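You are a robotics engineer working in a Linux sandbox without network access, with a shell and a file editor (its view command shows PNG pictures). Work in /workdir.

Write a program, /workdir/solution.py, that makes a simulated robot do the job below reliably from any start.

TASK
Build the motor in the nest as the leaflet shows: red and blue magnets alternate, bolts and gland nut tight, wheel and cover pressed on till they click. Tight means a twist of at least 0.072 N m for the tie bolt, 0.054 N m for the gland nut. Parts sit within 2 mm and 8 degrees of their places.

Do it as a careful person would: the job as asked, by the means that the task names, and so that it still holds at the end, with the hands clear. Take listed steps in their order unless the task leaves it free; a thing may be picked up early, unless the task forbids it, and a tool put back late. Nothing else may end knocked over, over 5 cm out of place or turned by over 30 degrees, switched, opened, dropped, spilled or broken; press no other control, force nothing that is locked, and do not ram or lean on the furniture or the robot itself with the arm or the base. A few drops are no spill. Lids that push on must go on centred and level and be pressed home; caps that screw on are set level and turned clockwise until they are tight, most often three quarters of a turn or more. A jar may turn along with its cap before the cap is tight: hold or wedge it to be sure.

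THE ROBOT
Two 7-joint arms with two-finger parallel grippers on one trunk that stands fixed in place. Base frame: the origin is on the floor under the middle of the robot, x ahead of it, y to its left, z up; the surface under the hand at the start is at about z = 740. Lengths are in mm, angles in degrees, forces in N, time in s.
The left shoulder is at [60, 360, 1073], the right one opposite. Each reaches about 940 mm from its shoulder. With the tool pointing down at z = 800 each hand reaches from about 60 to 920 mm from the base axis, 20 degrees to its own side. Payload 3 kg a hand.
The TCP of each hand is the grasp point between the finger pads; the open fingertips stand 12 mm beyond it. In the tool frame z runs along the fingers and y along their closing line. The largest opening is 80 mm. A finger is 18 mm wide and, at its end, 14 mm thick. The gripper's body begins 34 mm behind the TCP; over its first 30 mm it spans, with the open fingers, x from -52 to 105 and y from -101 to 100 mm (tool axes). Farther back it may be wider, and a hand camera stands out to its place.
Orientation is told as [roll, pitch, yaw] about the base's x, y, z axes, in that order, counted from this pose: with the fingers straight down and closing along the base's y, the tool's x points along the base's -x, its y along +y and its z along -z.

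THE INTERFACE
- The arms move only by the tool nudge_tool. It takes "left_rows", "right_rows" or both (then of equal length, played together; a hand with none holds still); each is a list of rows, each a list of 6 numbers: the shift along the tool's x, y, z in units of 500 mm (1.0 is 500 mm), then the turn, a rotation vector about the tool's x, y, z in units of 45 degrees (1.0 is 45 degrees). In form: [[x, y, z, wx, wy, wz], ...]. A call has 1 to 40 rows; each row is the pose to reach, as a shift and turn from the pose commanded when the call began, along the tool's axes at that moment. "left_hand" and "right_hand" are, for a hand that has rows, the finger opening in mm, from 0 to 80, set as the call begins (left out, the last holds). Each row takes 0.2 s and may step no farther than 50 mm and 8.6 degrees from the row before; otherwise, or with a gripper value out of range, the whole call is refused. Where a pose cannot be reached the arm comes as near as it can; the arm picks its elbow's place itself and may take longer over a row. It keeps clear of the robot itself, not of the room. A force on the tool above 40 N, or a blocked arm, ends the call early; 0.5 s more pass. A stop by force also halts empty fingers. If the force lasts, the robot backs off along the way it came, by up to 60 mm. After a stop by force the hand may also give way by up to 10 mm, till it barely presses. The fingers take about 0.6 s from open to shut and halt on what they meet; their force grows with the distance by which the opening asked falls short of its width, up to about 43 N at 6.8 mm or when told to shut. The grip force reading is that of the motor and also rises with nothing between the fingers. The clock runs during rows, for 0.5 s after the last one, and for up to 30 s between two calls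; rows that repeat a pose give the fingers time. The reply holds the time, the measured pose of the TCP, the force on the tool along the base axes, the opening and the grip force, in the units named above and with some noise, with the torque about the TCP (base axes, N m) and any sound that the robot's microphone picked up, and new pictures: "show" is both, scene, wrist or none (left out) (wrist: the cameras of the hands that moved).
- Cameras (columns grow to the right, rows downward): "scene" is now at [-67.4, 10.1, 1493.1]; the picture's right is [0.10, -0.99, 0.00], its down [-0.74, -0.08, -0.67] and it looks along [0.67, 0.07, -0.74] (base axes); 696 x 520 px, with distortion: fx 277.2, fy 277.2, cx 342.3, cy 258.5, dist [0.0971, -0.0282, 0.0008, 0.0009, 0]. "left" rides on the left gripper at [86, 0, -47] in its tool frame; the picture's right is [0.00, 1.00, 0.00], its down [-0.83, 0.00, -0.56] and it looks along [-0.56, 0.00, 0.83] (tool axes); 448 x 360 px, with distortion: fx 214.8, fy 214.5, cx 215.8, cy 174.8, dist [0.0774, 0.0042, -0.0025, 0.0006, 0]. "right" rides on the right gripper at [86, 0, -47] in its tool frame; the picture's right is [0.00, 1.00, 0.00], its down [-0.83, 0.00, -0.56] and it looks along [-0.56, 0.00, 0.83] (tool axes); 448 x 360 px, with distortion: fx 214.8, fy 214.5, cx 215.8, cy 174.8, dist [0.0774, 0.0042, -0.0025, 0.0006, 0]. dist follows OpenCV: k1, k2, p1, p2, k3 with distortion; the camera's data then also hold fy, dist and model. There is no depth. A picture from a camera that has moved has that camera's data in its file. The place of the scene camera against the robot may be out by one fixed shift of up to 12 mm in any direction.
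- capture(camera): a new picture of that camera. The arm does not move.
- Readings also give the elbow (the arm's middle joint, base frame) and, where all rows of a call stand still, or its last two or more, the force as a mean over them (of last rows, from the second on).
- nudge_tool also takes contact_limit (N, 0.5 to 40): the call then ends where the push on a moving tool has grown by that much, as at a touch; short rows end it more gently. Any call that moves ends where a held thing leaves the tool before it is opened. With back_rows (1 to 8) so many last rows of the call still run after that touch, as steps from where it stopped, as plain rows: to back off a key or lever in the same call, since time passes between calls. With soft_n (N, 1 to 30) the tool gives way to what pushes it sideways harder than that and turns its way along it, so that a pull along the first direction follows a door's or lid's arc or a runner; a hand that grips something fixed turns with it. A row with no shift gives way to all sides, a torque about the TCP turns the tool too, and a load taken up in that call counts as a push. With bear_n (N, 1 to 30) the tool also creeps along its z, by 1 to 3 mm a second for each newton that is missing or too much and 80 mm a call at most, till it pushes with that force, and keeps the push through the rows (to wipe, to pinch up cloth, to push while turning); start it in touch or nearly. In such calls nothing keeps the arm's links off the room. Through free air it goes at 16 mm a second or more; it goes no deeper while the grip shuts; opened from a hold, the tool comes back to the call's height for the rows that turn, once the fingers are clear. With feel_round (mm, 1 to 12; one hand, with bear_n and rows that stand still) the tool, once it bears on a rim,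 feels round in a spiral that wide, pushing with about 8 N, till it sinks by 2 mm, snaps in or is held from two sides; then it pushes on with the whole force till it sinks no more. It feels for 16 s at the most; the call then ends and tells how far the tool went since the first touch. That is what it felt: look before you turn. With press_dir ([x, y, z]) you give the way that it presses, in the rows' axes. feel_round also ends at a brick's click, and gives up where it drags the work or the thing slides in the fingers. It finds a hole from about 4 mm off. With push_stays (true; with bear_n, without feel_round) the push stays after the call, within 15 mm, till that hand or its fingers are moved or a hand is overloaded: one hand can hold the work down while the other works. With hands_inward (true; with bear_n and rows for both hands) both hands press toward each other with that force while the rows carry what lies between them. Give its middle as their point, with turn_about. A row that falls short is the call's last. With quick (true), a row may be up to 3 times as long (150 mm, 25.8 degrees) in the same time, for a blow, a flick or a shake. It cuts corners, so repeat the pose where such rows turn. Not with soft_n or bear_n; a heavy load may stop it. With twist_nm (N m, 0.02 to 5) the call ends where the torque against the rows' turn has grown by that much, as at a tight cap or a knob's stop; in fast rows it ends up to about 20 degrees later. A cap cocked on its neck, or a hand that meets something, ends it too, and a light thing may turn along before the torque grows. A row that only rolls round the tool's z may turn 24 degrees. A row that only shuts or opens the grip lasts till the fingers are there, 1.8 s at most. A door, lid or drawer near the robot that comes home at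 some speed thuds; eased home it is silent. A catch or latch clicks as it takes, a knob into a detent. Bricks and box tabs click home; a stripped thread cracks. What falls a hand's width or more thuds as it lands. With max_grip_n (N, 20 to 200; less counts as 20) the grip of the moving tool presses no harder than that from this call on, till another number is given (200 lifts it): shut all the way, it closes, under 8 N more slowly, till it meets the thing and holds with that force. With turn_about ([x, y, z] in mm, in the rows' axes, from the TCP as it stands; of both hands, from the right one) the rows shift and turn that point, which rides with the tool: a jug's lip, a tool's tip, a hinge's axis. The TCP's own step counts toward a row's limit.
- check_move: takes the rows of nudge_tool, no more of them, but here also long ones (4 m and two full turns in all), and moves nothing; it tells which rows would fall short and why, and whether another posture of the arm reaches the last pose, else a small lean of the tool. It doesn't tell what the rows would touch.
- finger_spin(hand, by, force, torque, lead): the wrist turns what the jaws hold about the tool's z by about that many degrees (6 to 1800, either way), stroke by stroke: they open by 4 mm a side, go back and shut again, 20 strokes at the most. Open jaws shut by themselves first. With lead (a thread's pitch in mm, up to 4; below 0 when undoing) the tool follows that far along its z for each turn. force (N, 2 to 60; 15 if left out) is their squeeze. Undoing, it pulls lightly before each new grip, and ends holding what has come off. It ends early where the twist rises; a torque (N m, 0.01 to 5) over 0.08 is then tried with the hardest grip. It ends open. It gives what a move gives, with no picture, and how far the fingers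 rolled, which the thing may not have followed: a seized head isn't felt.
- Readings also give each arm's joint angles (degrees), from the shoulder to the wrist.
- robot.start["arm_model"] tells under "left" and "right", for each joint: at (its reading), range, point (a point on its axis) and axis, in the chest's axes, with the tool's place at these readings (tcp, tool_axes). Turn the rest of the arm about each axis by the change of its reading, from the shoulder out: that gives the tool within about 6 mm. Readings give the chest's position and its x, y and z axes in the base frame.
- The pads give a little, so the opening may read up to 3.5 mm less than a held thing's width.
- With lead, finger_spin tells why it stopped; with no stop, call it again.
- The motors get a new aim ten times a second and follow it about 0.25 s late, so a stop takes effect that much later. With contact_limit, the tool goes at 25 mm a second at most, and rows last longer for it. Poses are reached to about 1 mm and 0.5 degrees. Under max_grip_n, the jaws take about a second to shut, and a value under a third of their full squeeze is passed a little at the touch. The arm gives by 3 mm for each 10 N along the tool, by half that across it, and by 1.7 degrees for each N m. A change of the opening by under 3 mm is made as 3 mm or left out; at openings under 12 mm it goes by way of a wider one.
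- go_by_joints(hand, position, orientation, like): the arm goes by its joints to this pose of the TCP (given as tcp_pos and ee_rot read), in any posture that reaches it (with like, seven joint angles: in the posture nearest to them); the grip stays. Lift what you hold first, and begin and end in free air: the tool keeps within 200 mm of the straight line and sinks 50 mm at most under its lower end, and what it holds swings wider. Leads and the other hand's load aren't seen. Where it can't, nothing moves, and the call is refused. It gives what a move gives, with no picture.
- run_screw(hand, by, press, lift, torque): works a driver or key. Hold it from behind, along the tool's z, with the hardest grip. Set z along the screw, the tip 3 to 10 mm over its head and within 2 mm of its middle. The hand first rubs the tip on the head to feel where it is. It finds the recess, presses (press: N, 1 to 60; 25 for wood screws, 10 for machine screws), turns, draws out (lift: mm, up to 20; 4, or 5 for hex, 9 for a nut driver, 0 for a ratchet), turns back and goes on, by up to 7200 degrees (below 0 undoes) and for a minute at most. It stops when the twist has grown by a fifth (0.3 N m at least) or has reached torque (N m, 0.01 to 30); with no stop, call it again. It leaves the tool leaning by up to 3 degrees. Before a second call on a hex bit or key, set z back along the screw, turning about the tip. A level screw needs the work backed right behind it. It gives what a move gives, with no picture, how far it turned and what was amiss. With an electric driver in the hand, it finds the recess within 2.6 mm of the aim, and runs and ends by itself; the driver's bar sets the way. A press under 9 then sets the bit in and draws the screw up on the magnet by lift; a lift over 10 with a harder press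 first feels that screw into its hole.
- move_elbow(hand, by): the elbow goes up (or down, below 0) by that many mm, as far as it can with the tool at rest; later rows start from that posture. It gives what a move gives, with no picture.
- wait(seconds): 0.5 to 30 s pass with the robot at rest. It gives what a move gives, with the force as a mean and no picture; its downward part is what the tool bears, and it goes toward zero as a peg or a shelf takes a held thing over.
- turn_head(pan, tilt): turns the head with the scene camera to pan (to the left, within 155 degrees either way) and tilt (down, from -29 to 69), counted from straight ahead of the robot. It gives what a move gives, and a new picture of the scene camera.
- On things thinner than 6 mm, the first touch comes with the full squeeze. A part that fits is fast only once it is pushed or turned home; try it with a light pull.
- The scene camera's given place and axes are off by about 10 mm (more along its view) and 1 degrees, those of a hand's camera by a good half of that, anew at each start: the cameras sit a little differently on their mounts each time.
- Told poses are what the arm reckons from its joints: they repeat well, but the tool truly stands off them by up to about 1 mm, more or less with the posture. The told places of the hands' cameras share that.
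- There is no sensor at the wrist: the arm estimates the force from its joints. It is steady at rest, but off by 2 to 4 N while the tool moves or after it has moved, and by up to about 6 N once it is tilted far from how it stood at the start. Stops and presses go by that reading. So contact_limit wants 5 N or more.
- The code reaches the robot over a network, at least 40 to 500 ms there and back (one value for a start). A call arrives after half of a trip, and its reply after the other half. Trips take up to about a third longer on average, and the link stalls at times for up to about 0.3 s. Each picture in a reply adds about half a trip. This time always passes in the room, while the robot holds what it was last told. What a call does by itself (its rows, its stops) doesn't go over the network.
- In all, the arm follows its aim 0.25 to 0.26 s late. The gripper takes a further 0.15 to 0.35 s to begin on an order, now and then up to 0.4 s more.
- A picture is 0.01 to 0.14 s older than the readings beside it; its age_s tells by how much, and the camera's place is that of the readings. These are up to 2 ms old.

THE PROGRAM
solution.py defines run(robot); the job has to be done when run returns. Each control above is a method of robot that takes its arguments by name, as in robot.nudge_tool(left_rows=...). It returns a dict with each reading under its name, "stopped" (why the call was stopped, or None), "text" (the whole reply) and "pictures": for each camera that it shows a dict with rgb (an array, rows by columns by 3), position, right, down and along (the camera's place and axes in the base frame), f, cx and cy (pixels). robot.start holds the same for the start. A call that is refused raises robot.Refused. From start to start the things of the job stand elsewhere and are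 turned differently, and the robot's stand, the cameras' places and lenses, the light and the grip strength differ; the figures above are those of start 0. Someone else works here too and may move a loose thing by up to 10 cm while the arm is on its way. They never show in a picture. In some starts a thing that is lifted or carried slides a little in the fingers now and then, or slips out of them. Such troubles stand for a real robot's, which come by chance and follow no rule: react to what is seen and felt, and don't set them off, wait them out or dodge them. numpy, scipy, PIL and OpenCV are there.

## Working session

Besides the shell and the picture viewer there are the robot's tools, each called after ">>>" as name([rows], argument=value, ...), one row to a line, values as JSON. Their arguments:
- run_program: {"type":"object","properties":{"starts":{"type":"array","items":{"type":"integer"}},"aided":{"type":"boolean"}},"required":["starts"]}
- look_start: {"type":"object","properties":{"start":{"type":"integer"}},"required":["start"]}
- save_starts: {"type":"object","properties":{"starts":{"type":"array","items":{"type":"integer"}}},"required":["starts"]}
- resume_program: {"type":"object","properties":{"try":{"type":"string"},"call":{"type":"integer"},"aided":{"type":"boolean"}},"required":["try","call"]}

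Start 0 reads:
t: 0.0
left_tcp_pos: [455.1, 305.3, 1028.9]
left_ee_rot: [0.0, -0.1, 0.0]
left_contact_force: [0.0, 0.0, 0.0]
left_moment: [0.0, 0.0, 0.0]
left_finger_gap: 80.0
left_grip_force: 0.0
left_joint angles: [3.8, -23.1, 4.0, 149.3, 2.0, 53.7, 6.3]
left_elbow: [10.8, 358.2, 1396.0]
right_tcp_pos: [651.0, -126.9, 1054.0]
right_ee_rot: [0.0, 0.0, -0.1]
right_contact_force: [0.0, 0.0, 0.0]
right_moment: [0.0, 0.0, 0.0]
right_finger_gap: 80.0
right_grip_force: 0.1
right_joint angles: [16.9, 15.9, 5.2, 100.0, -1.6, 64.1, 22.6]
right_elbow: [216.0, -305.0, 1354.2]
chest position: [-0.1, 0.1, 1072.8]
chest axes: [[1.0, 0.0, 0.0], [0.0, 1.0, 0.0], [0.0, 0.0, 1.0]]
head pan, tilt: [6.0, 47.8]
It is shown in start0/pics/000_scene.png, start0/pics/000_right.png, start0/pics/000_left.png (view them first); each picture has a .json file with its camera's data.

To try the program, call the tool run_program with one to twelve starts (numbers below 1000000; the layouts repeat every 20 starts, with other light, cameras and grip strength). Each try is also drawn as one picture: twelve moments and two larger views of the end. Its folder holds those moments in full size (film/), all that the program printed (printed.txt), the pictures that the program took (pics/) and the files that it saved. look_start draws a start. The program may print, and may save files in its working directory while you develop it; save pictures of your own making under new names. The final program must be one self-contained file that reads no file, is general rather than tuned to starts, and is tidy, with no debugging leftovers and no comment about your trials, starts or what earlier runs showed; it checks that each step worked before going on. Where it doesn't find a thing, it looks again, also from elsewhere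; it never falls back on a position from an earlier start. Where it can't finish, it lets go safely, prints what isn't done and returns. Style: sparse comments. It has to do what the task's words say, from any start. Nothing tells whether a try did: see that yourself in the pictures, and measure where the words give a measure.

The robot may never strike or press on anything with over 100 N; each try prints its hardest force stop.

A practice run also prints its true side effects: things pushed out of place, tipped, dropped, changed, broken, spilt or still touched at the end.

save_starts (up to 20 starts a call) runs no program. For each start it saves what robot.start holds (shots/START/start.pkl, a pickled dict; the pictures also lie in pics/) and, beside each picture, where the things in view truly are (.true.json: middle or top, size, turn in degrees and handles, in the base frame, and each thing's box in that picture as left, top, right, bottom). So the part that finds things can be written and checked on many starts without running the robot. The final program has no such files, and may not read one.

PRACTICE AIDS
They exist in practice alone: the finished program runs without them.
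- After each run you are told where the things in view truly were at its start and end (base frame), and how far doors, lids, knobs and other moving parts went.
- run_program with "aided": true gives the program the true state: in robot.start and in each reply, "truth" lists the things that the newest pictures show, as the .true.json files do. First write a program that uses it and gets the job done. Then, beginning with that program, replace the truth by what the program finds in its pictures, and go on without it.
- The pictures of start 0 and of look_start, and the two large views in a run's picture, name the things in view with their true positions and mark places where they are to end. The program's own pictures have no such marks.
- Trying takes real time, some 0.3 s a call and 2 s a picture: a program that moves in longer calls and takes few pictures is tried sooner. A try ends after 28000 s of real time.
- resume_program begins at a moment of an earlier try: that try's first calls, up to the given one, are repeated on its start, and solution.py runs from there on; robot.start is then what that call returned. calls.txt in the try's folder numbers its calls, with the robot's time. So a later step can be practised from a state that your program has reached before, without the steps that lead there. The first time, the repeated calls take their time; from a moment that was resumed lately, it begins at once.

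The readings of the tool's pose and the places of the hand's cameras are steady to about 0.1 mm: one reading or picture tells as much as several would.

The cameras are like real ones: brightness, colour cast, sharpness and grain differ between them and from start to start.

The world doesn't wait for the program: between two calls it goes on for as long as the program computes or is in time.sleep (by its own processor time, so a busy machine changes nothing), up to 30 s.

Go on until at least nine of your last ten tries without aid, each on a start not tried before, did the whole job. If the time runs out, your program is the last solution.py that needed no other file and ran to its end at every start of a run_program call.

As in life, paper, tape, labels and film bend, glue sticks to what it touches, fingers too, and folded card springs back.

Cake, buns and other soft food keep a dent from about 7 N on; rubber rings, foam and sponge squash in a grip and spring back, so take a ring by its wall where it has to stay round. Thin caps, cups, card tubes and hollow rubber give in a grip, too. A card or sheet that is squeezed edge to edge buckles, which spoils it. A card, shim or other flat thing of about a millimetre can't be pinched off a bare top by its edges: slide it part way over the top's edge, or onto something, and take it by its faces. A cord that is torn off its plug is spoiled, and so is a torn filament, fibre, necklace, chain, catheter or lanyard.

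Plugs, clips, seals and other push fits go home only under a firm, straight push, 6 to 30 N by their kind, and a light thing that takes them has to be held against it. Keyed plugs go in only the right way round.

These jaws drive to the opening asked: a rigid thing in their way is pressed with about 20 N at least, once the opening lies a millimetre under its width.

```bash
cd /workdir; ls -laR . | head -50; nproc; free -g; python3 -c "import numpy, scipy, cv2, PIL; print(numpy.__version__, scipy.__version__, cv2.__version__, PIL.__version__)"; python3 --version
```

```text
.:
total 16
drwxr-xr-x  4 agent agent 4096 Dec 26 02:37 .
drwxr-xr-x 22 root  root  4096 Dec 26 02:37 ..
drwxr-xr-x  2 agent agent 4096 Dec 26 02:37 pics
drwxr-xr-x  3 agent agent 4096 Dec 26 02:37 start0

./pics:
total 8
drwxr-xr-x 2 agent agent 4096 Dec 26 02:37 .
drwxr-xr-x 4 agent agent 4096 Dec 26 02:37 ..

./start0:
total 12
drwxr-xr-x 3 agent agent 4096 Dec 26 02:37 .
drwxr-xr-x 4 agent agent 4096 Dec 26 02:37 ..
drwxr-xr-x 2 agent agent 4096 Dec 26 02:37 pics

./start0/pics:
total 904
drwxr-xr-x 2 agent agent   4096 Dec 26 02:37 .
drwxr-xr-x 3 agent agent   4096 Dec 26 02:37 ..
-rw-r--r-- 1 agent agent    271 Jan  1  1970 000_left.json
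-rw-r--r-- 1 agent agent 205545 Jan  1  1970 000_left.png
-rw-r--r-- 1 agent agent    271 Jan  1  1970 000_right.json
-rw-r--r-- 1 agent agent 223318 Jan  1  1970 000_right.png
-rw-r--r-- 1 agent agent    273 Jan  1  1970 000_scene.json
-rw-r--r-- 1 agent agent 469475 Jan  1  1970 000_scene.png
2
               total        used        free      shared  buff/cache   available
Mem:               3           0           3           0           0           3
Swap:              0           0           0
2.3.5 1.16.1 4.12.0 12.3.0
Python 3.13.15
```

View /workdir/start0/pics/000_scene.png

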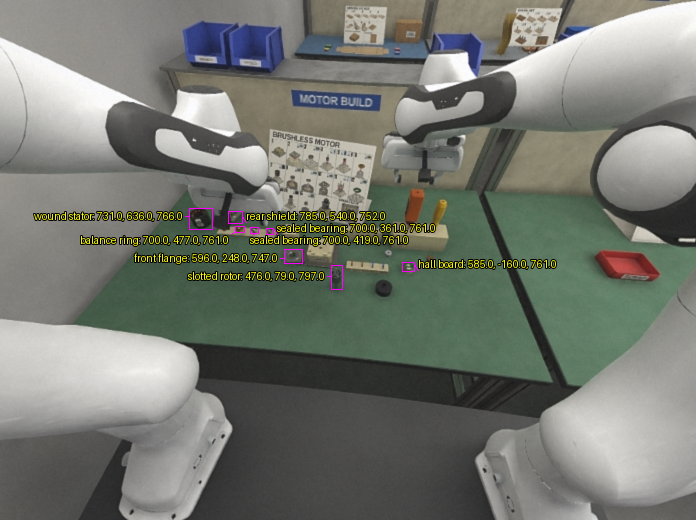

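View /workdir/start0/pics/000_right.png

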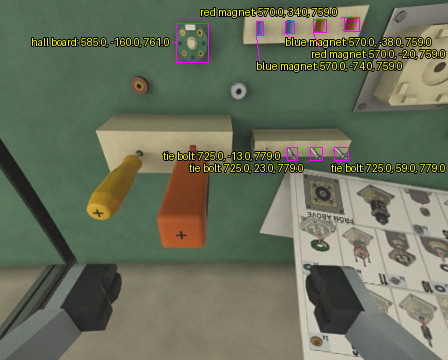

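View /workdir/start0/pics/000_left.png

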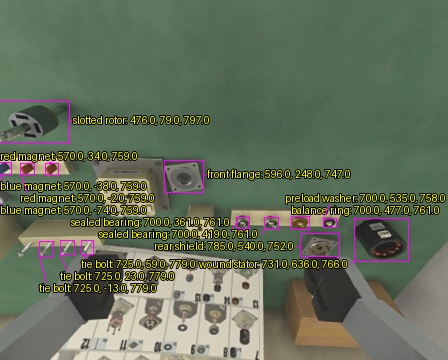

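>>> save_starts(starts=[0,1,2,3,4,5,6,7,8,9,10,11,12,13,14,15,16,17,18,19])

```text
shots/0: start.pkl, pics/000_scene.true.json, pics/000_right.true.json, pics/000_left.true.json
shots/1: start.pkl, pics/000_scene.true.json, pics/000_right.true.json, pics/000_left.true.json
shots/2: start.pkl, pics/000_scene.true.json, pics/000_right.true.json, pics/000_left.true.json
shots/3: start.pkl, pics/000_scene.true.json, pics/000_right.true.json, pics/000_left.true.json
shots/4: start.pkl, pics/000_scene.true.json, pics/000_right.true.json, pics/000_left.true.json
shots/5: start.pkl, pics/000_scene.true.json, pics/000_right.true.json, pics/000_left.true.json
shots/6: start.pkl, pics/000_scene.true.json, pics/000_right.true.json, pics/000_left.true.json
shots/7: start.pkl, pics/000_scene.true.json, pics/000_right.true.json, pics/000_left.true.json
shots/8: start.pkl, pics/000_scene.true.json, pics/000_right.true.json, pics/000_left.true.json
shots/9: start.pkl, pics/000_scene.true.json, pics/000_right.true.json, pics/000_left.true.json
shots/10: start.pkl, pics/000_scene.true.json, pics/000_right.true.json, pics/000_left.true.json
shots/11: start.pkl, pics/000_scene.true.json, pics/000_right.true.json, pics/000_left.true.json
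shots/12: start.pkl, pics/000_scene.true.json, pics/000_right.true.json, pics/000_left.true.json
shots/13: start.pkl, pics/000_scene.true.json, pics/000_right.true.json, pics/000_left.true.json
shots/14: start.pkl, pics/000_scene.true.json, pics/000_right.true.json, pics/000_left.true.json
shots/15: start.pkl, pics/000_scene.true.json, pics/000_right.true.json, pics/000_left.true.json
shots/16: start.pkl, pics/000_scene.true.json, pics/000_right.true.json, pics/000_left.true.json
shots/17: start.pkl, pics/000_scene.true.json, pics/000_right.true.json, pics/000_left.true.json
shots/18: start.pkl, pics/000_scene.true.json, pics/000_right.true.json, pics/000_left.true.json
shots/19: start.pkl, pics/000_scene.true.json, pics/000_right.true.json, pics/000_left.true.json
```

```bash
cd /workdir; cat start0/pics/*.json; ls shots/0 shots/0/pics; cat shots/0/pics/*scene*.true.json
```

```text
{"position": [369.1, 305.0, 1076.0], "right": [-0.0014, 1.0, -0.0017], "down": [0.826, 0.0021, 0.5636], "along": [0.5637, -0.0005, -0.826], "f": 214.8, "cx": 215.8, "cy": 174.8, "fy": 214.5, "dist": [0.0774, 0.0042, -0.0025, 0.0006, 0], "model": "radial", "age_s": 0.035}{"position": [565.0, -126.2, 1099.8], "right": [0.0001, 1.0, -0.0009], "down": [0.827, 0.0005, 0.5623], "along": [0.5622, -0.0008, -0.827], "f": 214.8, "cx": 215.8, "cy": 174.8, "fy": 214.5, "dist": [0.0774, 0.0042, -0.0025, 0.0006, 0], "model": "radial", "age_s": 0.026}{"position": [-67.4, 10.1, 1493.1], "right": [0.1045, -0.9945, 0.0], "down": [-0.7366, -0.0774, -0.6719], "along": [0.6682, 0.0702, -0.7407], "f": 277.2, "cx": 342.3, "cy": 258.5, "fy": 277.2, "dist": [0.0971, -0.0282, 0.0008, 0.0009, 0], "model": "radial", "age_s": 0.047}shots/0:
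pics
start.pkl

shots/0/pics:
000_left.json
000_left.png
000_left.true.json
000_right.json
000_right.png
000_right.true.json
000_scene.json
000_scene.png
000_scene.true.json
{"time_s": 0.0, "things": [{"name": "front flange", "centre": [596.0, 248.0, 747.0], "size": [60.0, 60.0, 14.0], "yaw": -81.0, "tilt": 0, "foot_top_z": [740.0, 753.0], "box": [284, 249, 302, 263]}, {"name": "wound stator", "centre": [731.0, 636.0, 766.0], "size": [60.0, 64.0, 52.0], "yaw": -71.0, "tilt": 0, "foot_top_z": [740.0, 792.0], "box": [189, 208, 212, 229]}, {"name": "rear shield", "centre": [785.0, 540.0, 752.0], "size": [60.0, 60.0, 24.0], "yaw": 77.0, "tilt": 0, "foot_top_z": [740.0, 763.0], "box": [228, 211, 242, 223]}, {"name": "slotted rotor", "centre": [476.0, 79.0, 797.0], "size": [33.0, 33.0, 115.0], "yaw": -7.0, "tilt": 0, "foot_top_z": [740.0, 855.0], "box": [331, 265, 342, 289]}, {"name": "sealed bearing", "centre": [700.0, 361.0, 761.0], "size": [26.0, 26.0, 8.0], "yaw": -90.0, "tilt": 0, "foot_top_z": [757.0, 765.0], "box": [266, 228, 273, 234]}, {"name": "sealed bearing", "centre": [700.0, 419.0, 761.0], "size": [26.0, 26.0, 8.0], "yaw": -90.0, "tilt": 0, "foot_top_z": [757.0, 765.0], "box": [250, 227, 258, 233]}, {"name": "balance ring", "centre": [700.0, 477.0, 761.0], "size": [32.0, 32.0, 8.0], "yaw": -90.0, "tilt": 0, "foot_top_z": [757.0, 765.0], "box": [235, 226, 244, 232]}, {"name": "preload washer", "centre": [700.0, 535.0, 758.0], "size": [24.0, 23.0, 2.0], "yaw": -90.0, "tilt": 0, "foot_top_z": [757.0, 759.0]}, {"name": "red magnet", "centre": [570.0, 34.0, 759.0], "size": [4.0, 12.0, 30.0], "yaw": -90.0, "tilt": 0, "foot_top_z": [744.0, 773.0]}, {"name": "blue magnet", "centre": [570.0, -38.0, 759.0], "size": [4.0, 12.0, 30.0], "yaw": -90.0, "tilt": 0, "foot_top_z":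 [744.0, 773.0]}, {"name": "red magnet", "centre": [570.0, -2.0, 759.0], "size": [4.0, 12.0, 30.0], "yaw": -90.0, "tilt": 0, "foot_top_z": [744.0, 773.0]}, {"name": "blue magnet", "centre": [570.0, -74.0, 759.0], "size": [4.0, 12.0, 30.0], "yaw": -90.0, "tilt": 0, "foot_top_z": [744.0, 773.0]}, {"name": "hall board", "centre": [585.0, -160.0, 761.0], "size": [41.0, 41.0, 8.0], "yaw": -90.0, "tilt": 0, "foot_top_z": [757.0, 765.0], "box": [402, 262, 414, 271]}, {"name": "tie bolt", "centre": [725.0, 59.0, 779.0], "size": [9.0, 9.0, 70.0], "yaw": -90.0, "tilt": 0, "foot_top_z": [744.0, 814.0]}, {"name": "tie bolt", "centre": [725.0, 23.0, 779.0], "size": [9.0, 9.0, 70.0], "yaw": -90.0, "tilt": 0, "foot_top_z": [744.0, 814.0]}, {"name": "tie bolt", "centre": [725.0, -13.0, 779.0], "size": [9.0, 9.0, 70.0], "yaw": -90.0, "tilt": 0, "foot_top_z": [744.0, 814.0]}]}
```

```bash
cd /workdir; cat > summ.py <<'E'
import json,glob,pickle,sys
for s in map(int,sys.argv[1:]):
    seen={}
    for f in sorted(glob.glob(f'shots/{s}/pics/*.true.json')):
        for t in json.load(open(f))['things']:
            seen[(t['name'],tuple(t['centre']))]=t
    print('---',s)
    for k,t in seen.items(): print(' ',t['name'],t['centre'],t['size'],t['yaw'],t['foot_top_z'],{k:v for k,v in t.items() if k not in('name','centre','size','yaw','foot_top_z','box','tilt')} or '')
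E
python3 summ.py 1 2 3; python3 -c "
import pickle
d=pickle.load(open('shots/0/start.pkl','rb'))
for k,v in d.items():
    if k!='pictures': print(k,v)
print({k:type(v) for k,v in d['pictures']['left'].items()})
"
```

```text
--- 1
  front flange [503.0, -61.0, 747.0] [60.0, 60.0, 14.0] -89.0 [740.0, 753.0] 
  wound stator [666.0, 546.0, 766.0] [60.0, 64.0, 52.0] 24.0 [740.0, 792.0] 
  rear shield [635.0, 359.0, 752.0] [60.0, 60.0, 24.0] 159.0 [740.0, 763.0] 
  slotted rotor [659.0, 242.0, 797.0] [33.0, 33.0, 115.0] -158.0 [740.0, 855.0] 
  sealed bearing [750.0, 311.0, 761.0] [26.0, 26.0, 8.0] -90.0 [757.0, 765.0] 
  sealed bearing [750.0, 369.0, 761.0] [26.0, 26.0, 8.0] -90.0 [757.0, 765.0] 
  balance ring [750.0, 427.0, 761.0] [32.0, 32.0, 8.0] -90.0 [757.0, 765.0] 
  preload washer [750.0, 485.0, 758.0] [24.0, 23.0, 2.0] -90.0 [757.0, 759.0] 
  red magnet [620.0, -16.0, 759.0] [4.0, 12.0, 30.0] -90.0 [744.0, 773.0] 
  blue magnet [620.0, -88.0, 759.0] [4.0, 12.0, 30.0] -90.0 [744.0, 773.0] 
  red magnet [620.0, -52.0, 759.0] [4.0, 12.0, 30.0] -90.0 [744.0, 773.0] 
  blue magnet [620.0, -124.0, 759.0] [4.0, 12.0, 30.0] -90.0 [744.0, 773.0] 
  hall board [635.0, -210.0, 761.0] [41.0, 41.0, 8.0] -90.0 [757.0, 765.0] 
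  tie bolt [775.0, 9.0, 779.0] [9.0, 9.0, 70.0] -90.0 [744.0, 814.0] 
  tie bolt [775.0, -27.0, 779.0] [9.0, 9.0, 70.0] -90.0 [744.0, 814.0] 
  tie bolt [775.0, -63.0, 779.0] [9.0, 9.0, 70.0] -90.0 [744.0, 814.0] 
--- 2
  front flange [860.0, -36.0, 747.0] [60.0, 60.0, 14.0] 23.0 [740.0, 753.0] 
  wound stator [614.0, 393.0, 766.0] [60.0, 64.0, 52.0] 19.0 [740.0, 792.0] 
  rear shield [443.0, 85.0, 752.0] [60.0, 60.0, 24.0] -21.0 [740.0, 763.0] 
  slotted rotor [755.0, 418.0, 797.0] [33.0, 33.0, 115.0] 124.0 [740.0, 855.0] 
  sealed bearing [800.0, 161.0, 761.0] [26.0, 26.0, 8.0] -90.0 [757.0, 765.0] 
  sealed bearing [800.0, 219.0, 761.0] [26.0, 26.0, 8.0] -90.0 [757.0, 765.0] 
  balance ring [800.0, 277.0, 761.0] [32.0, 32.0, 8.0] -90.0 [757.0, 765.0] 
  preload washer [799.0, 336.0, 758.0] [24.0, 23.0, 2.0] -94.0 [757.0, 759.0] 
  red magnet [670.0, -166.0, 759.0] [4.0, 12.0, 30.0] -90.0 [744.0, 773.0] 
  blue magnet [670.0, -238.0, 759.0] [4.0, 12.0, 30.0] -90.0 [744.0, 773.0] 
  red magnet [670.0, -202.0, 759.0] [4.0, 12.0, 30.0] -90.0 [744.0, 773.0] 
  blue magnet [670.0, -274.0, 759.0] [4.0, 12.0, 30.0] -90.0 [744.0, 773.0] 
  hall board [685.0, -360.0, 761.0] [41.0, 41.0, 8.0] -90.0 [757.0, 765.0] 
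  tie bolt [825.0, -141.0, 779.0] [9.0, 9.0, 70.0] -90.0 [744.0, 814.0] 
  tie bolt [825.0, -177.0, 779.0] [9.0, 9.0, 70.0] -90.0 [744.0, 814.0] 
  tie bolt [825.0, -213.0, 779.0] [9.0, 9.0, 70.0] -90.0 [744.0, 814.0] 
--- 3
  front flange [745.0, 54.0, 747.0] [60.0, 60.0, 14.0] -174.0 [740.0, 753.0] 
  wound stator [770.0, 483.0, 766.0] [60.0, 64.0, 52.0] 69.0 [740.0, 792.0] 
  rear shield [493.0, 400.0, 752.0] [60.0, 60.0, 24.0] 144.0 [740.0, 763.0] 
  slotted rotor [565.0, 24.0, 803.0] [33.0, 33.0, 115.0] -96.0 [746.0, 861.0] 
  sealed bearing [700.0, 211.0, 761.0] [26.0, 26.0, 8.0] -90.0 [757.0, 765.0] 
  sealed bearing [700.0, 269.0, 761.0] [26.0, 26.0, 8.0] -90.0 [757.0, 765.0] 
  balance ring [700.0, 327.0, 761.0] [32.0, 32.0, 8.0] -90.0 [757.0, 765.0] 
  preload washer [701.0, 384.0, 758.0] [24.0, 23.0, 2.0] -90.0 [757.0, 759.0] 
  red magnet [570.0, -116.0, 759.0] [4.0, 12.0, 30.0] -90.0 [744.0, 773.0] 
  blue magnet [570.0, -188.0, 759.0] [4.0, 12.0, 30.0] -90.0 [744.0, 773.0] 
  red magnet [570.0, -152.0, 759.0] [4.0, 12.0, 30.0] -90.0 [744.0, 773.0] 
  blue magnet [570.0, -224.0, 759.0] [4.0, 12.0, 30.0] -90.0 [744.0, 773.0] 
  hall board [585.0, -310.0, 761.0] [41.0, 41.0, 8.0] -90.0 [757.0, 765.0] 
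  tie bolt [725.0, -91.0, 779.0] [9.0, 9.0, 70.0] -90.0 [744.0, 814.0] 
  tie bolt [725.0, -127.0, 779.0] [9.0, 9.0, 70.0] -90.0 [744.0, 814.0] 
  tie bolt [725.0, -163.0, 779.0] [9.0, 9.0, 70.0] -90.0 [744.0, 814.0] 
stopped None
text t: 0.0
left_tcp_pos: [455.1, 305.3, 1028.9]
left_ee_rot: [0.0, -0.1, 0.0]
left_contact_force: [0.0, 0.0, 0.0]
left_moment: [0.0, 0.0, 0.0]
left_finger_gap: 80.0
left_grip_force: 0.0
left_joint angles: [3.8, -23.1, 4.0, 149.3, 2.0, 53.7, 6.3]
left_elbow: [10.8, 358.2, 1396.0]
right_tcp_pos: [651.0, -126.9, 1054.0]
right_ee_rot: [0.0, 0.0, -0.1]
right_contact_force: [0.0, 0.0, 0.0]
right_moment: [0.0, 0.0, 0.0]
right_finger_gap: 80.0
right_grip_force: 0.1
right_joint angles: [16.9, 15.9, 5.2, 100.0, -1.6, 64.1, 22.6]
right_elbow: [216.0, -305.0, 1354.2]
chest position: [-0.1, 0.1, 1072.8]
chest axes: [[1.0, 0.0, 0.0], [0.0, 1.0, 0.0], [0.0, 0.0, 1.0]]
head pan, tilt: [6.0, 47.8]
t 0.0
left_tcp_pos [455.1, 305.3, 1028.9]
left_ee_rot [0.0, -0.1, 0.0]
left_contact_force [0.0, 0.0, 0.0]
left_moment [0.0, 0.0, 0.0]
left_finger_gap 80.0
left_grip_force 0.0
left_joint angles [3.8, -23.1, 4.0, 149.3, 2.0, 53.7, 6.3]
left_elbow [10.8, 358.2, 1396.0]
right_tcp_pos [651.0, -126.9, 1054.0]
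right_ee_rot [0.0, 0.0, -0.1]
right_contact_force [0.0, 0.0, 0.0]
right_moment [0.0, 0.0, 0.0]
right_finger_gap 80.0
right_grip_force 0.1
right_joint angles [16.9, 15.9, 5.2, 100.0, -1.6, 64.1, 22.6]
right_elbow [216.0, -305.0, 1354.2]
chest position [-0.1, 0.1, 1072.8]
chest axes [[1.0, 0.0, 0.0], [0.0, 1.0, 0.0], [0.0, 0.0, 1.0]]
head pan, tilt [6.0, 47.8]
arm_model {'left': {'at': [3.82, -23.14, 3.98, 149.32, 1.97, 53.68, 6.34], 'range': [[-164.0, 164.0], [-99.0, 99.0], [-164.0, 164.0], [6.0, 174.0], [-164.0, 164.0], [-33.0, 179.0], [-209.0, 119.0]], 'point': [[60.0, 360.0, 0.0], [60.0, 360.0, 0.0], [-63.9, 368.3, 290.6], [11.2, 357.5, 322.9], [367.3, 315.1, 162.6], [367.3, 315.1, 162.6], [454.9, 305.4, 55.8]], 'axis': [[0.0, 0.0, -1.0], [0.0667, 0.9978, 0.0], [0.3921, -0.0262, -0.9195], [0.1302, 0.9911, 0.0273], [-0.8019, 0.0891, 0.5908], [0.1102, 0.9939, -0.0004], [-0.0019, 0.0006, 1.0]], 'slides': [False, False, False, False, False, False, False], 'tcp': [455.1, 305.3, -44.2], 'tool_axes': [[-1.0, -0.0003, -0.0019], [-0.0003, 1.0, -0.0006], [0.0019, -0.0006, -1.0]]}, 'right': {'at': [16.88, 15.93, 5.16, 100.02, -1.57, 64.13, 22.59], 'range': [[-164.0, 164.0], [-99.0, 99.0], [-164.0, 164.0], [6.0, 174.0], [-164.0, 164.0], [-33.0, 179.0], [-209.0, 119.0]], 'point': [[60.0, -360.0, 0.0], [60.0, -360.0, 0.0], [143.0, -334.8, 303.9], [216.4, -304.8, 281.3], [569.7, -160.7, 187.9], [569.7, -160.7, 187.9], [651.0, -127.0, 80.9]], 'axis': [[0.0, 0.0, 1.0], [-0.2904, 0.9569, 0.0], [0.2626, 0.0797, 0.9616], [-0.3719, 0.9279, 0.0247], [0.8311, 0.3447, -0.4364], [-0.3831, 0.9237, 0.0], [-0.0001, 0.0, -1.0]], 'slides': [False, False, False, False, False, False, False], 'tcp': [651.0, -127.0, -19.1], 'tool_axes': [[-1.0, 0.0012, 0.0001], [0.0012, 1.0, 0.0], [-0.0001, 0.0, -1.0]]}}
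{'position': <class 'numpy.ndarray'>, 'right': <class 'numpy.ndarray'>, 'down': <class 'numpy.ndarray'>, 'along': <class 'numpy.ndarray'>, 'f': <class 'float'>, 'cx': <class 'float'>, 'cy': <class 'float'>, 'fy': <class 'float'>, 'dist': <class 'numpy.ndarray'>, 'model': <class 'str'>, 'age_s': <class 'float'>, 'rgb': <class 'numpy.ndarray'>}
```

```bash
cd /workdir; python3 -c "
from PIL import Image
ims=[Image.open(f'shots/{s}/pics/000_scene.png').crop((150,90,550,340)) for s in range(20)]
W=Image.new('RGB',(1600,1250))
for i,m in enumerate(ims): W.paste(m,((i%4)*400,(i//4)*250))
W.save('/tmp/a.png')
"
```

```text
(no output)
```

View /tmp/a.png

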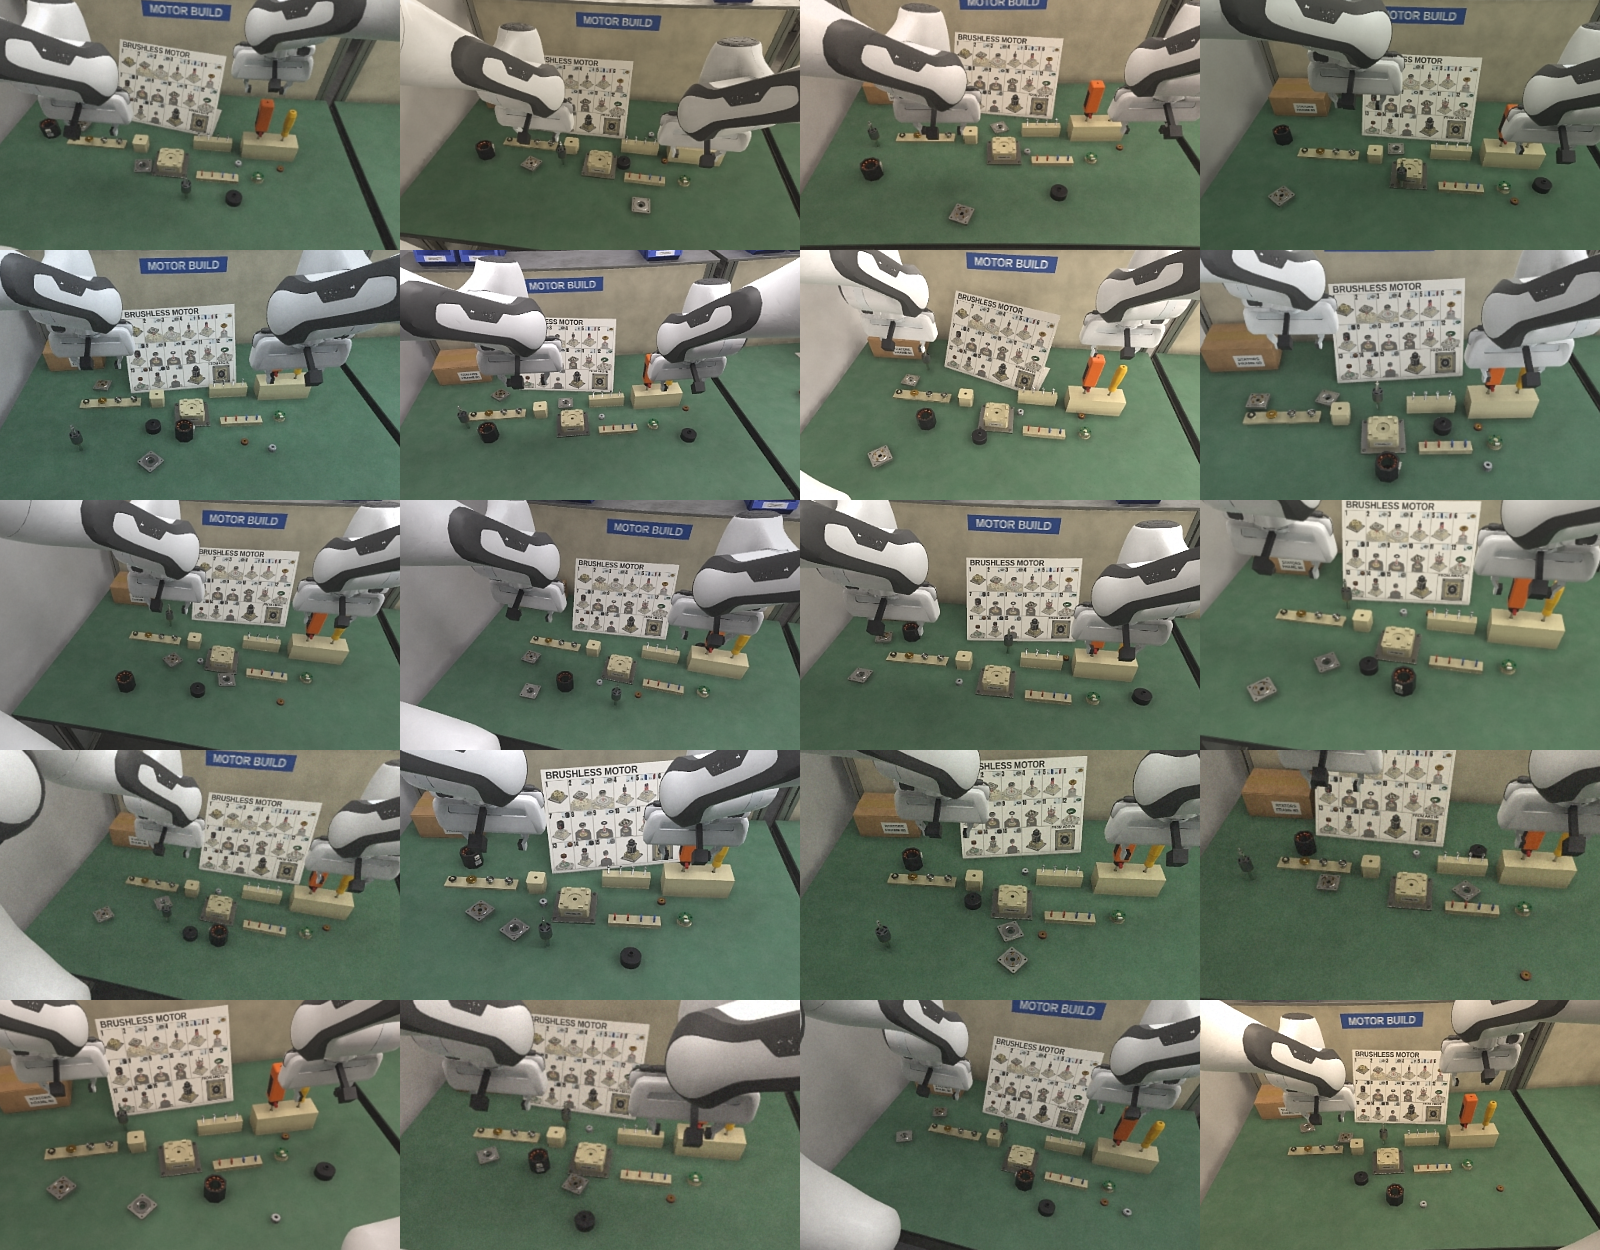

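>>> look_start(start=3)

```text
t: 0.0
left_tcp_pos: [509.9, 130.0, 1098.7]
left_ee_rot: [0.0, 0.0, 0.0]
left_contact_force: [0.0, 0.0, 0.0]
left_moment: [0.0, 0.0, 0.0]
left_finger_gap: 79.9
left_grip_force: 0.0
left_joint angles: [21.5, -8.5, 5.3, 124.1, 0.9, 64.4, 26.4]
left_elbow: [88.9, 340.1, 1397.9]
right_tcp_pos: [486.7, -308.3, 1002.5]
right_ee_rot: [0.0, 0.0, 0.0]
right_contact_force: [0.0, 0.0, 0.0]
right_moment: [0.0, 0.0, 0.0]
right_finger_gap: 79.9
right_grip_force: 0.1
right_joint angles: [2.3, -15.0, 4.6, 146.0, 1.6, 48.9, 5.7]
right_elbow: [57.0, -352.9, 1400.1]
chest position: [-0.2, 0.1, 1073.1]
chest axes: [[1.0, -0.0002, 0.0], [0.0002, 1.0, 0.0], [0.0, 0.0, 1.0]]
head pan, tilt: [4.1, 46.1]
pictures: runs/002_start3/pics/000_scene.png, runs/002_start3/pics/000_right.png, runs/002_start3/pics/000_left.png
```

View /workdir/runs/002_start3/pics/000_left.png

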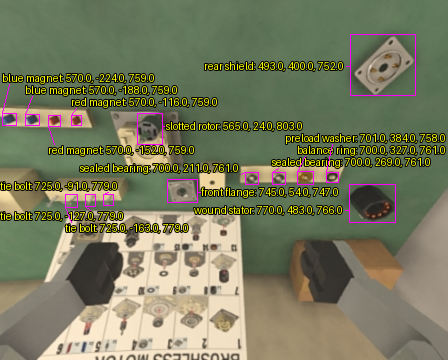

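```bash
cd /workdir; ls -R runs; cat > tab.py <<'E'
import json,glob
for s in range(20):
    seen={}
    for f in sorted(glob.glob(f'shots/{s}/pics/*.true.json')):
        for t in json.load(open(f))['things']:
            seen.setdefault(t['name'],set()).add((*map(int,t['centre']),int(t['yaw'])))
    h=list(seen['hall board'])[0]
    print(s,h,*[(n[:6],list(seen[n])[0]) for n in seen if n in('front flange','wound stator','rear shield','slotted rotor')], [n for n in seen if n not in ('front flange','wound stator','rear shield','slotted rotor','sealed bearing','balance ring','preload washer','red magnet','blue magnet','hall board','tie bolt')])
E
python3 tab.py
```

```text
runs:
002_start3

runs/002_start3:
pics

runs/002_start3/pics:
000_left.json
000_left.png
000_right.json
000_right.png
000_scene.json
000_scene.png
0 (585, -160, 761, -90) ('front ', (596, 248, 747, -81)) ('wound ', (731, 636, 766, -71)) ('rear s', (785, 540, 752, 77)) ('slotte', (476, 79, 797, -7)) []
1 (635, -210, 761, -90) ('front ', (503, -61, 747, -89)) ('wound ', (666, 546, 766, 24)) ('rear s', (635, 359, 752, 159)) ('slotte', (659, 242, 797, -158)) []
2 (685, -360, 761, -90) ('front ', (860, -36, 747, 23)) ('wound ', (614, 393, 766, 19)) ('rear s', (443, 85, 752, -21)) ('slotte', (755, 418, 797, 124)) []
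3 (585, -310, 761, -90) ('front ', (745, 54, 747, -174)) ('wound ', (770, 483, 766, 69)) ('rear s', (493, 400, 752, 144)) ('slotte', (565, 24, 803, -96)) []
4 (685, -360, 761, -90) ('front ', (514, 90, 747, -45)) ('wound ', (621, -22, 766, -8)) ('rear s', (905, 293, 752, 80)) ('slotte', (582, 313, 797, -66)) []
5 (635, -310, 761, -90) ('front ', (793, 25, 747, -1)) ('wound ', (638, 310, 766, 174)) ('rear s', (871, 302, 752, 138)) ('slotte', (691, 395, 797, -175)) []
6 (535, -260, 761, -90) ('front ', (732, 419, 747, -8)) ('wound ', (521, 296, 766, 133)) ('rear s', (365, 402, 752, -51)) ('slotte', (814, 367, 797, -44)) []
7 (535, -310, 761, -90) ('front ', (728, 173, 747, -111)) ('wound ', (447, -13, 766, -12)) ('rear s', (718, 383, 752, 88)) ('slotte', (682, 14, 797, 161)) []
8 (635, -260, 761, -90) ('front ', (571, 22, 747, 102)) ('wound ', (483, 374, 766, 86)) ('rear s', (633, 241, 752, -130)) ('slotte', (847, 305, 797, -102)) []
9 (585, -210, 761, -90) ('front ', (432, 396, 747, 0)) ('wound ', (493, 283, 766, 150)) ('rear s', (595, 463, 752, -99)) ('slotte', (455, 85, 797, -26)) []
10 (635, -210, 761, -90) ('front ', (641, 559, 747, 171)) ('wound ', (880, 458, 766, 60)) ('rear s', (852, 562, 752, -166)) ('slotte', (830, 76, 797, -34)) []
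11 (635, -160, 761, -90) ('front ', (570, 337, 747, -144)) ('wound ', (521, 110, 766, -104)) ('rear s', (447, 473, 752, 45)) ('slotte', (819, 342, 797, 142)) []
12 (585, -210, 761, -90) ('front ', (606, 318, 747, -53)) ('wound ', (489, 80, 766, 163)) ('rear s', (494, 512, 752, 138)) ('slotte', (522, 272, 797, 104)) []
13 (585, -210, 761, -90) ('front ', (522, 256, 747, 145)) ('wound ', (797, 451, 766, -37)) ('rear s', (582, 368, 752, -123)) ('slotte', (477, 159, 797, -33)) []
14 (585, -310, 761, -90) ('front ', (508, 1, 747, -64)) ('wound ', (778, 342, 766, 19)) ('rear s', (410, -9, 752, 140)) ('slotte', (432, 333, 797, 156)) []
15 (585, -310, 761, -90) ('front ', (640, -159, 747, 136)) ('wound ', (775, 341, 766, 104)) ('rear s', (627, 240, 752, -179)) ('slotte', (623, 463, 797, -156)) []
16 (535, -360, 761, -90) ('front ', (412, 68, 747, -48)) ('wound ', (430, -134, 766, 120)) ('rear s', (508, 291, 752, -47)) ('slotte', (725, 112, 797, 91)) []
17 (585, -160, 761, -90) ('front ', (599, 475, 747, 33)) ('wound ', (578, 301, 766, -71)) ('rear s', (519, 179, 752, 71)) ('slotte', (765, 254, 797, -22)) []
18 (535, -210, 761, -90) ('front ', (567, 583, 747, -62)) ('wound ', (472, 69, 766, 175)) ('rear s', (748, 504, 752, -163)) ('slotte', (666, 193, 801, 47)) []
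19 (585, -310, 761, -90) ('front ', (848, 358, 747, 18)) ('wound ', (444, -18, 766, 124)) ('rear s', (767, 179, 752, -5)) ('slotte', (726, 14, 797, 109)) []
```

```bash
mkdir -p /workdir/dev; cd /workdir/dev; cat > base.py <<'E'
import numpy as np, cv2, pickle, time, json
from scipy.spatial.transform import Rotation as Rot
R0 = np.diag([-1., 1., -1.])
def rpy(r): return Rot.from_euler('xyz', r, degrees=True).as_matrix() @ R0
def ori(yaw=0., pitch=0., roll=0.): return rpy([roll, pitch, yaw])
class Bot:
    def __init__(s, robot):
        s.r = robot; s.last = robot.start; s.n = 0; s.shots = []
    def pose(s, h):
        return np.array(s.last[h+'_tcp_pos'], float), rpy(s.last[h+'_ee_rot'])
    def call(s, name, **k):
        s.last = {**s.last, **getattr(s.r, name)(**k)}
        return s.last
    def rows(s, h, p, R, step=45., astep=8.):
        p0, Ra = s.pose(h)
        d = Ra.T @ (np.array(p, float) - p0); w = np.degrees(Rot.from_matrix(Ra.T @ R).as_rotvec())
        n = int(max(1, np.ceil(np.linalg.norm(d)/step), np.ceil(np.linalg.norm(w)/astep)))
        return [[*(d*i/n/500), *(w*i/n/45)] for i in range(1, n+1)]
    def go(s, h, p, R=None, gap=None, step=45., fix=0, **k):
        if R is None: R = s.pose(h)[1]
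        while True:
            rows = s.rows(h, p, R, step)
            a = {h+'_rows': [[float(v) for v in r] for r in rows[:40]], **k}
            if gap is not None: a[h+'_hand'] = float(gap)
            o = s.call('nudge_tool', **a)
            if o['stopped']: print('stopped', o['stopped']); return o
            if len(rows) <= 40: break
        if fix: return s.go(h, p, R, fix=fix-1)
        return o
    def shot(s, h, tag=''):
        o = s.r.capture(camera=h)
        pic = o['pictures'][h]
        d = dict(pic); d['tag'] = tag; d['hand'] = h; d['truth'] = o.get('truth')
        if h != 'scene': d['p'], d['R'] = s.pose(h); d['gap'] = s.last[h+'_finger_gap']
        s.shots.append(d)
        return d
    def save(s, name='shots.pkl'):
        pickle.dump(s.shots, open(name, 'wb'))
CAM = np.array([86., 0, -47]); ALONG = np.array([-0.563, 0, 0.826])
def look_pose(target, dist, R):
    return np.array(target, float) - R @ ALONG * dist - R @ CAM
def rays(pic, uv):
    K = np.array([[pic['f'],0,pic['cx']],[0,pic.get('fy',pic['f']),pic['cy']],[0,0,1]])
    n = cv2.undistortPoints(np.array(uv,float).reshape(-1,1,2), K, np.array(pic['dist'],float)).reshape(-1,2)
    return n[:,:1]*np.array(pic['right']) + n[:,1:]*np.array(pic['down']) + np.array(pic['along'])
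def onplane(pic, uv, z):
    d = rays(pic, uv); c = np.array(pic['position'])
    return c + d * ((z - c[2]) / d[:,2:])
def project(pic, P):
    P = np.array(P, float); q = (P - np.array(pic['position'])) @ np.array([pic['right'], pic['down'], pic['along']]).T
    x = q[...,0]/q[...,2]; y = q[...,1]/q[...,2]; k1,k2,p1,p2,k3 = pic['dist']
    r2 = x*x+y*y; g = 1+k1*r2+k2*r2*r2+k3*r2**3
    return np.stack([pic['f']*(x*g+2*p1*x*y+p2*(r2+2*x*x))+pic['cx'], pic.get('fy',pic['f'])*(y*g+p1*(r2+2*y*y)+2*p2*x*y)+pic['cy']], -1)
E
python3 - <<'E'
from base import *
from PIL import Image
d=pickle.load(open('../shots/19/start.pkl','rb'))
sc=d['pictures']['scene']
Image.fromarray(sc['rgb'][120:300,230:500]).resize((1080,720),Image.BICUBIC).save('/tmp/a.png')
print(d['text'][:700])
E
```

```text
t: 0.0
left_tcp_pos: [585.7, 192.6, 997.1]
left_ee_rot: [0.0, -0.1, 0.3]
left_contact_force: [0.0, 0.0, 0.0]
left_moment: [0.0, 0.0, 0.0]
left_finger_gap: 80.1
left_grip_force: 0.1
left_joint angles: [11.4, 5.5, 6.3, 123.3, -0.8, 51.2, 18.5]
left_elbow: [168.0, 329.0, 1379.9]
right_tcp_pos: [599.6, -250.8, 1098.6]
right_ee_rot: [0.0, 0.0, 0.0]
right_contact_force: [0.0, 0.0, 0.0]
right_moment: [0.0, 0.0, 0.0]
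right_finger_gap: 80.1
right_grip_force: 0.0
right_joint angles: [6.5, -0.6, 4.9, 115.2, 0.0, 65.5, 11.4]
right_elbow: [137.1, -343.8, 1390.0]
chest position: [-0.0, 0.0, 1073.1]
chest axes: [[1.0, -0.0002, 0.0], [0.0002, 1.0, 0.0], [0.0, 0.0, 1.0]]
head pan, tilt: [-2.6, 48.4]
```

View /tmp/a.png

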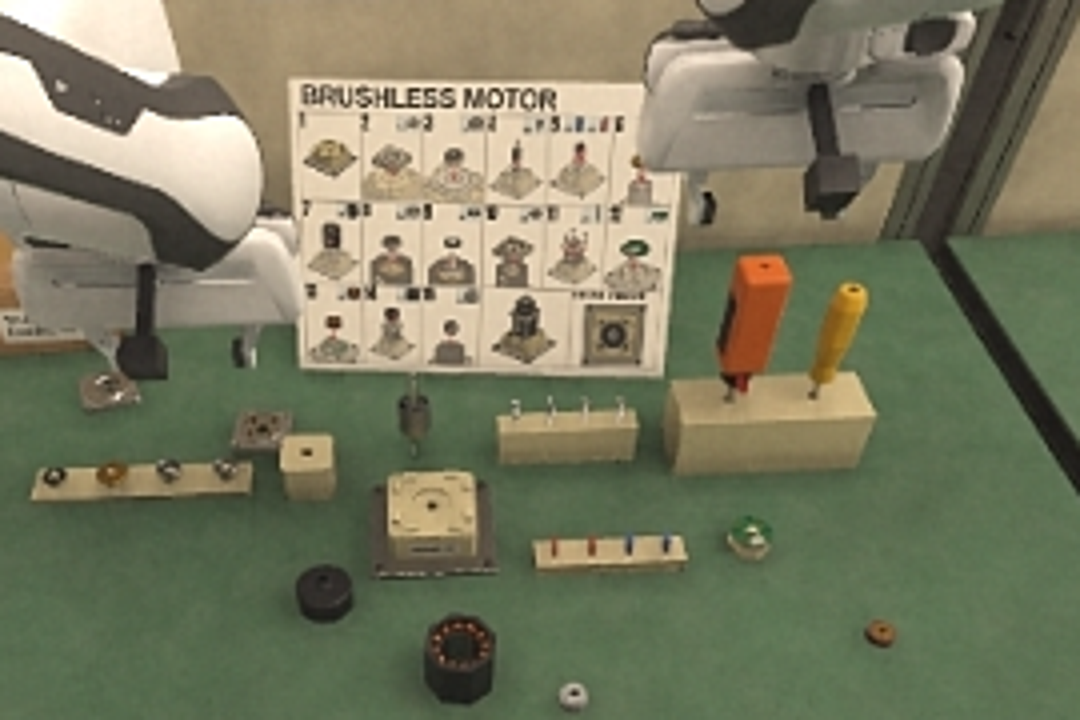

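```bash
cd /workdir/dev; python3 - <<'E'
from base import *
np.set_printoptions(precision=0,suppress=True)
d=pickle.load(open('../shots/19/start.pkl','rb'))
sc=d['pictures']['scene']
f=lambda u,v:(230+u/4,120+v/4)
for n,u,v,z in [('leaf bl',300,370,742),('leaf br',663,378,742),('nest',432,505,780),('block',306,452,790),('cover',323,583,762),('nut',880,630,748),('wheel',573,692,748),('drv foot',730,398,800),('ydrv foot',813,392,800),('hall',750,532,763),('wall',800,248,740),('rotor',414,455,740)]:
    print(n,onplane(sc,[f(u,v)],z)[0])
for u,v in [(290,78),(640,86)]:
    r=rays(sc,[f(u,v)])[0]; c=sc['position']
    for x in (850,900,950,1000): print(c+r*(x-c[0])/r[0])
for u,v in [(765,266),(852,290)]:
    r=rays(sc,[f(u,v)])[0]; c=sc['position']
    for x in (725,740): print(c+r*(x-c[0])/r[0])
E
```

```text
leaf bl [891. 127. 742.]
leaf br [ 857. -293.  742.]
nest [628. -19. 780.]
block [698. 106. 790.]
cover [548.  86. 762.]
nut [ 482. -418.  748.]
wheel [ 426. -134.  748.]
drv foot [ 749. -334.  800.]
ydrv foot [ 753. -421.  800.]
hall [ 593. -326.  763.]
wall [1115. -519.  740.]
rotor [743.  -3. 740.]
[ 850.   94. 1090.]
[ 900.   99. 1068.]
[ 950.  104. 1046.]
[1000.  110. 1024.]
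[ 850. -216. 1076.]
[ 900. -227. 1053.]
[ 950. -239. 1031.]
[1000. -250. 1008.]
[ 725. -323.  971.]
[ 740. -329.  961.]
[ 725. -409.  942.]
[ 740. -416.  932.]
```

```bash
cd /workdir/dev; cat > e1.py <<'E'
def run(robot):
    b = Bot(robot)
    b.go('right', [450,-520,1100], ori())
    b.go('left', [600,100,1050], ori())
    for row,(x,z) in enumerate([(950,965),(922,885),(895,800)]):
        ys = [(57,0),(-83,0),(-215,-15)]
        if row==1: ys=ys[::-1]
        for y,yaw in ys:
            R = ori(yaw, -30 if row<2 else -20)
            p = look_pose([x+(y+85)*0.08,y,z], 135 if row<2 else 150, R)
            b.go('left', p, R)
            print(row,y,p,b.pose('left')[0]); b.shot('left', f'leaf{row}_{y}')
    b.go('left', [650,0,1050], ori())
    b.save()
E
cat base.py e1.py > ../solution.py
```

```text
(no output)
```

>>> run_program(starts=[19], aided=true)

```text
start 19: the program ran to its end; ended at 16 s after 21 calls; force stops 0; side effects: none; picture: runs/003_start19/film.png
truly, at the start (base frame, mm): front flange middle [848.0, 358.0, 747.0], turned 18.0 degrees; wound stator middle [444.0, -18.0, 766.0], turned 124.0 degrees; rear shield middle [767.0, 179.0, 752.0], turned -5.0 degrees; slotted rotor middle [726.0, 14.0, 797.0], turned 109.0 degrees; sealed bearing middle [700.0, 211.0, 761.0], turned -90.0 degrees; sealed bearing middle [700.0, 269.0, 761.0], turned -90.0 degrees; balance ring middle [700.0, 327.0, 761.0], turned -90.0 degrees; preload washer middle [700.0, 385.0, 758.0], turned -90.0 degrees; red magnet middle [570.0, -116.0, 759.0], turned -90.0 degrees; blue magnet middle [570.0, -188.0, 759.0], turned -90.0 degrees; red magnet middle [570.0, -152.0, 759.0], turned -90.0 degrees; blue magnet middle [570.0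, -224.0, 759.0], turned -90.0 degrees; hall board middle [585.0, -310.0, 761.0], turned -90.0 degrees; tie bolt middle [725.0, -91.0, 779.0], turned -90.0 degrees; tie bolt middle [725.0, -127.0, 779.0], turned -90.0 degrees; tie bolt middle [725.0, -163.0, 779.0], turned -90.0 degrees
truly, at the end (base frame, mm): front flange middle [848.0, 358.0, 747.0], turned 18.0 degrees; wound stator middle [444.0, -18.0, 766.0], turned 124.0 degrees; rear shield middle [767.0, 179.0, 752.0], turned -5.0 degrees; slotted rotor middle [726.0, 14.0, 797.0], turned 109.0 degrees; sealed bearing middle [700.0, 211.0, 761.0], turned -90.0 degrees; sealed bearing middle [700.0, 269.0, 761.0], turned -90.0 degrees; balance ring middle [700.0, 327.0, 761.0], turned -90.0 degrees; red magnet middle [570.0, -116.0, 759.0], turned -90.0 degrees; blue magnet middle [570.0, -188.0, 759.0], turned -90.0 degrees; red magnet middle [570.0, -152.0, 759.0], turned -90.0 degrees; blue magnet middle [570.0, -224.0, 759.0], turned -90.0 degrees; hall board middle [585.0, -310.0, 761.0], turned -90.0 degrees; tie bolt middle [725.0, -91.0, 779.0], turned -90.0 degrees; tie bolt middle [725.0, -127.0, 779.0], turned -90.0 degrees; tie bolt middle [725.0, -163.0, 779.0], turned -90.0 degrees; tie bolt middle [725.0, -199.0, 779.0], turned -90.0 degrees
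0 57 [ 937.76092391   57.         1025.8647988 ] [ 883.3   64.2 1028.8]
0 -83 [ 926.56092391  -83.         1025.8647988 ] [ 883.1   63.2 1028.5]
0 -215 [ 916.80504293 -208.89210966 1025.8647988 ] [ 882.2   59.3 1028.7]
1 -215 [ 888.80504293 -208.89210966  945.8647988 ] [ 881.1   55.5 1026.8]
1 -83 [898.56092391 -83.         945.8647988 ] [ 880.6   52.4 1025. ]
1 57 [909.76092391  57.         945.8647988 ] [893.3  55.6 984.4]
2 57 [881.51517454  57.         872.79249376] [884.4  57.9 922.8]
2 -83 [870.31517454 -83.         872.79249376] [882.   53.2 920.9]
2 -215 [ 860.60174144 -208.569686    872.79249376] [880.7  51.2 921.4]
```

```bash
cd /workdir; ls -R runs/003_start19 | head -40; cat runs/003_start19/calls.txt | cut -c1-300 | head -12; python3 - <<'E'
import pickle
from PIL import Image
S=pickle.load(open('runs/003_start19/shots.pkl','rb'))
W=Image.new('RGB',(448*2,360))
for i,k in enumerate([0,6]): W.paste(Image.fromarray(S[k]['rgb'][::-1,::-1]),(i*448,0))
W.resize((448*4,720),Image.BICUBIC).save('/tmp/a.png')
E
```

```text
runs/003_start19:
calls.txt
film
film.png
pics
printed.txt
shots.pkl
solution.py

runs/003_start19/film:
00_0s.png
01_0s.png
02_6s.png
03_6s.png
04_6s.png
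05_11s.png
06_11s.png
07_16s.png
08_16s.png
09_16s.png
10_16s.png
11_16s.png

runs/003_start19/pics:
000_left.json
000_left.png
000_right.json
000_right.png
000_scene.json
000_scene.png
005_left.json
005_left.png
007_left.json
007_left.png
009_left.json
009_left.png
011_left.json
011_left.png
013_left.json
013_left.png
1 2.0 s nudge_tool
2 3.1 s nudge_tool
3 5.6 s nudge_tool
4 5.7 s capture
5 6.6 s nudge_tool
6 6.6 s capture
7 7.5 s nudge_tool
8 7.7 s capture
9 8.5 s nudge_tool
10 8.6 s capture
11 9.5 s nudge_tool
12 9.6 s capture
```

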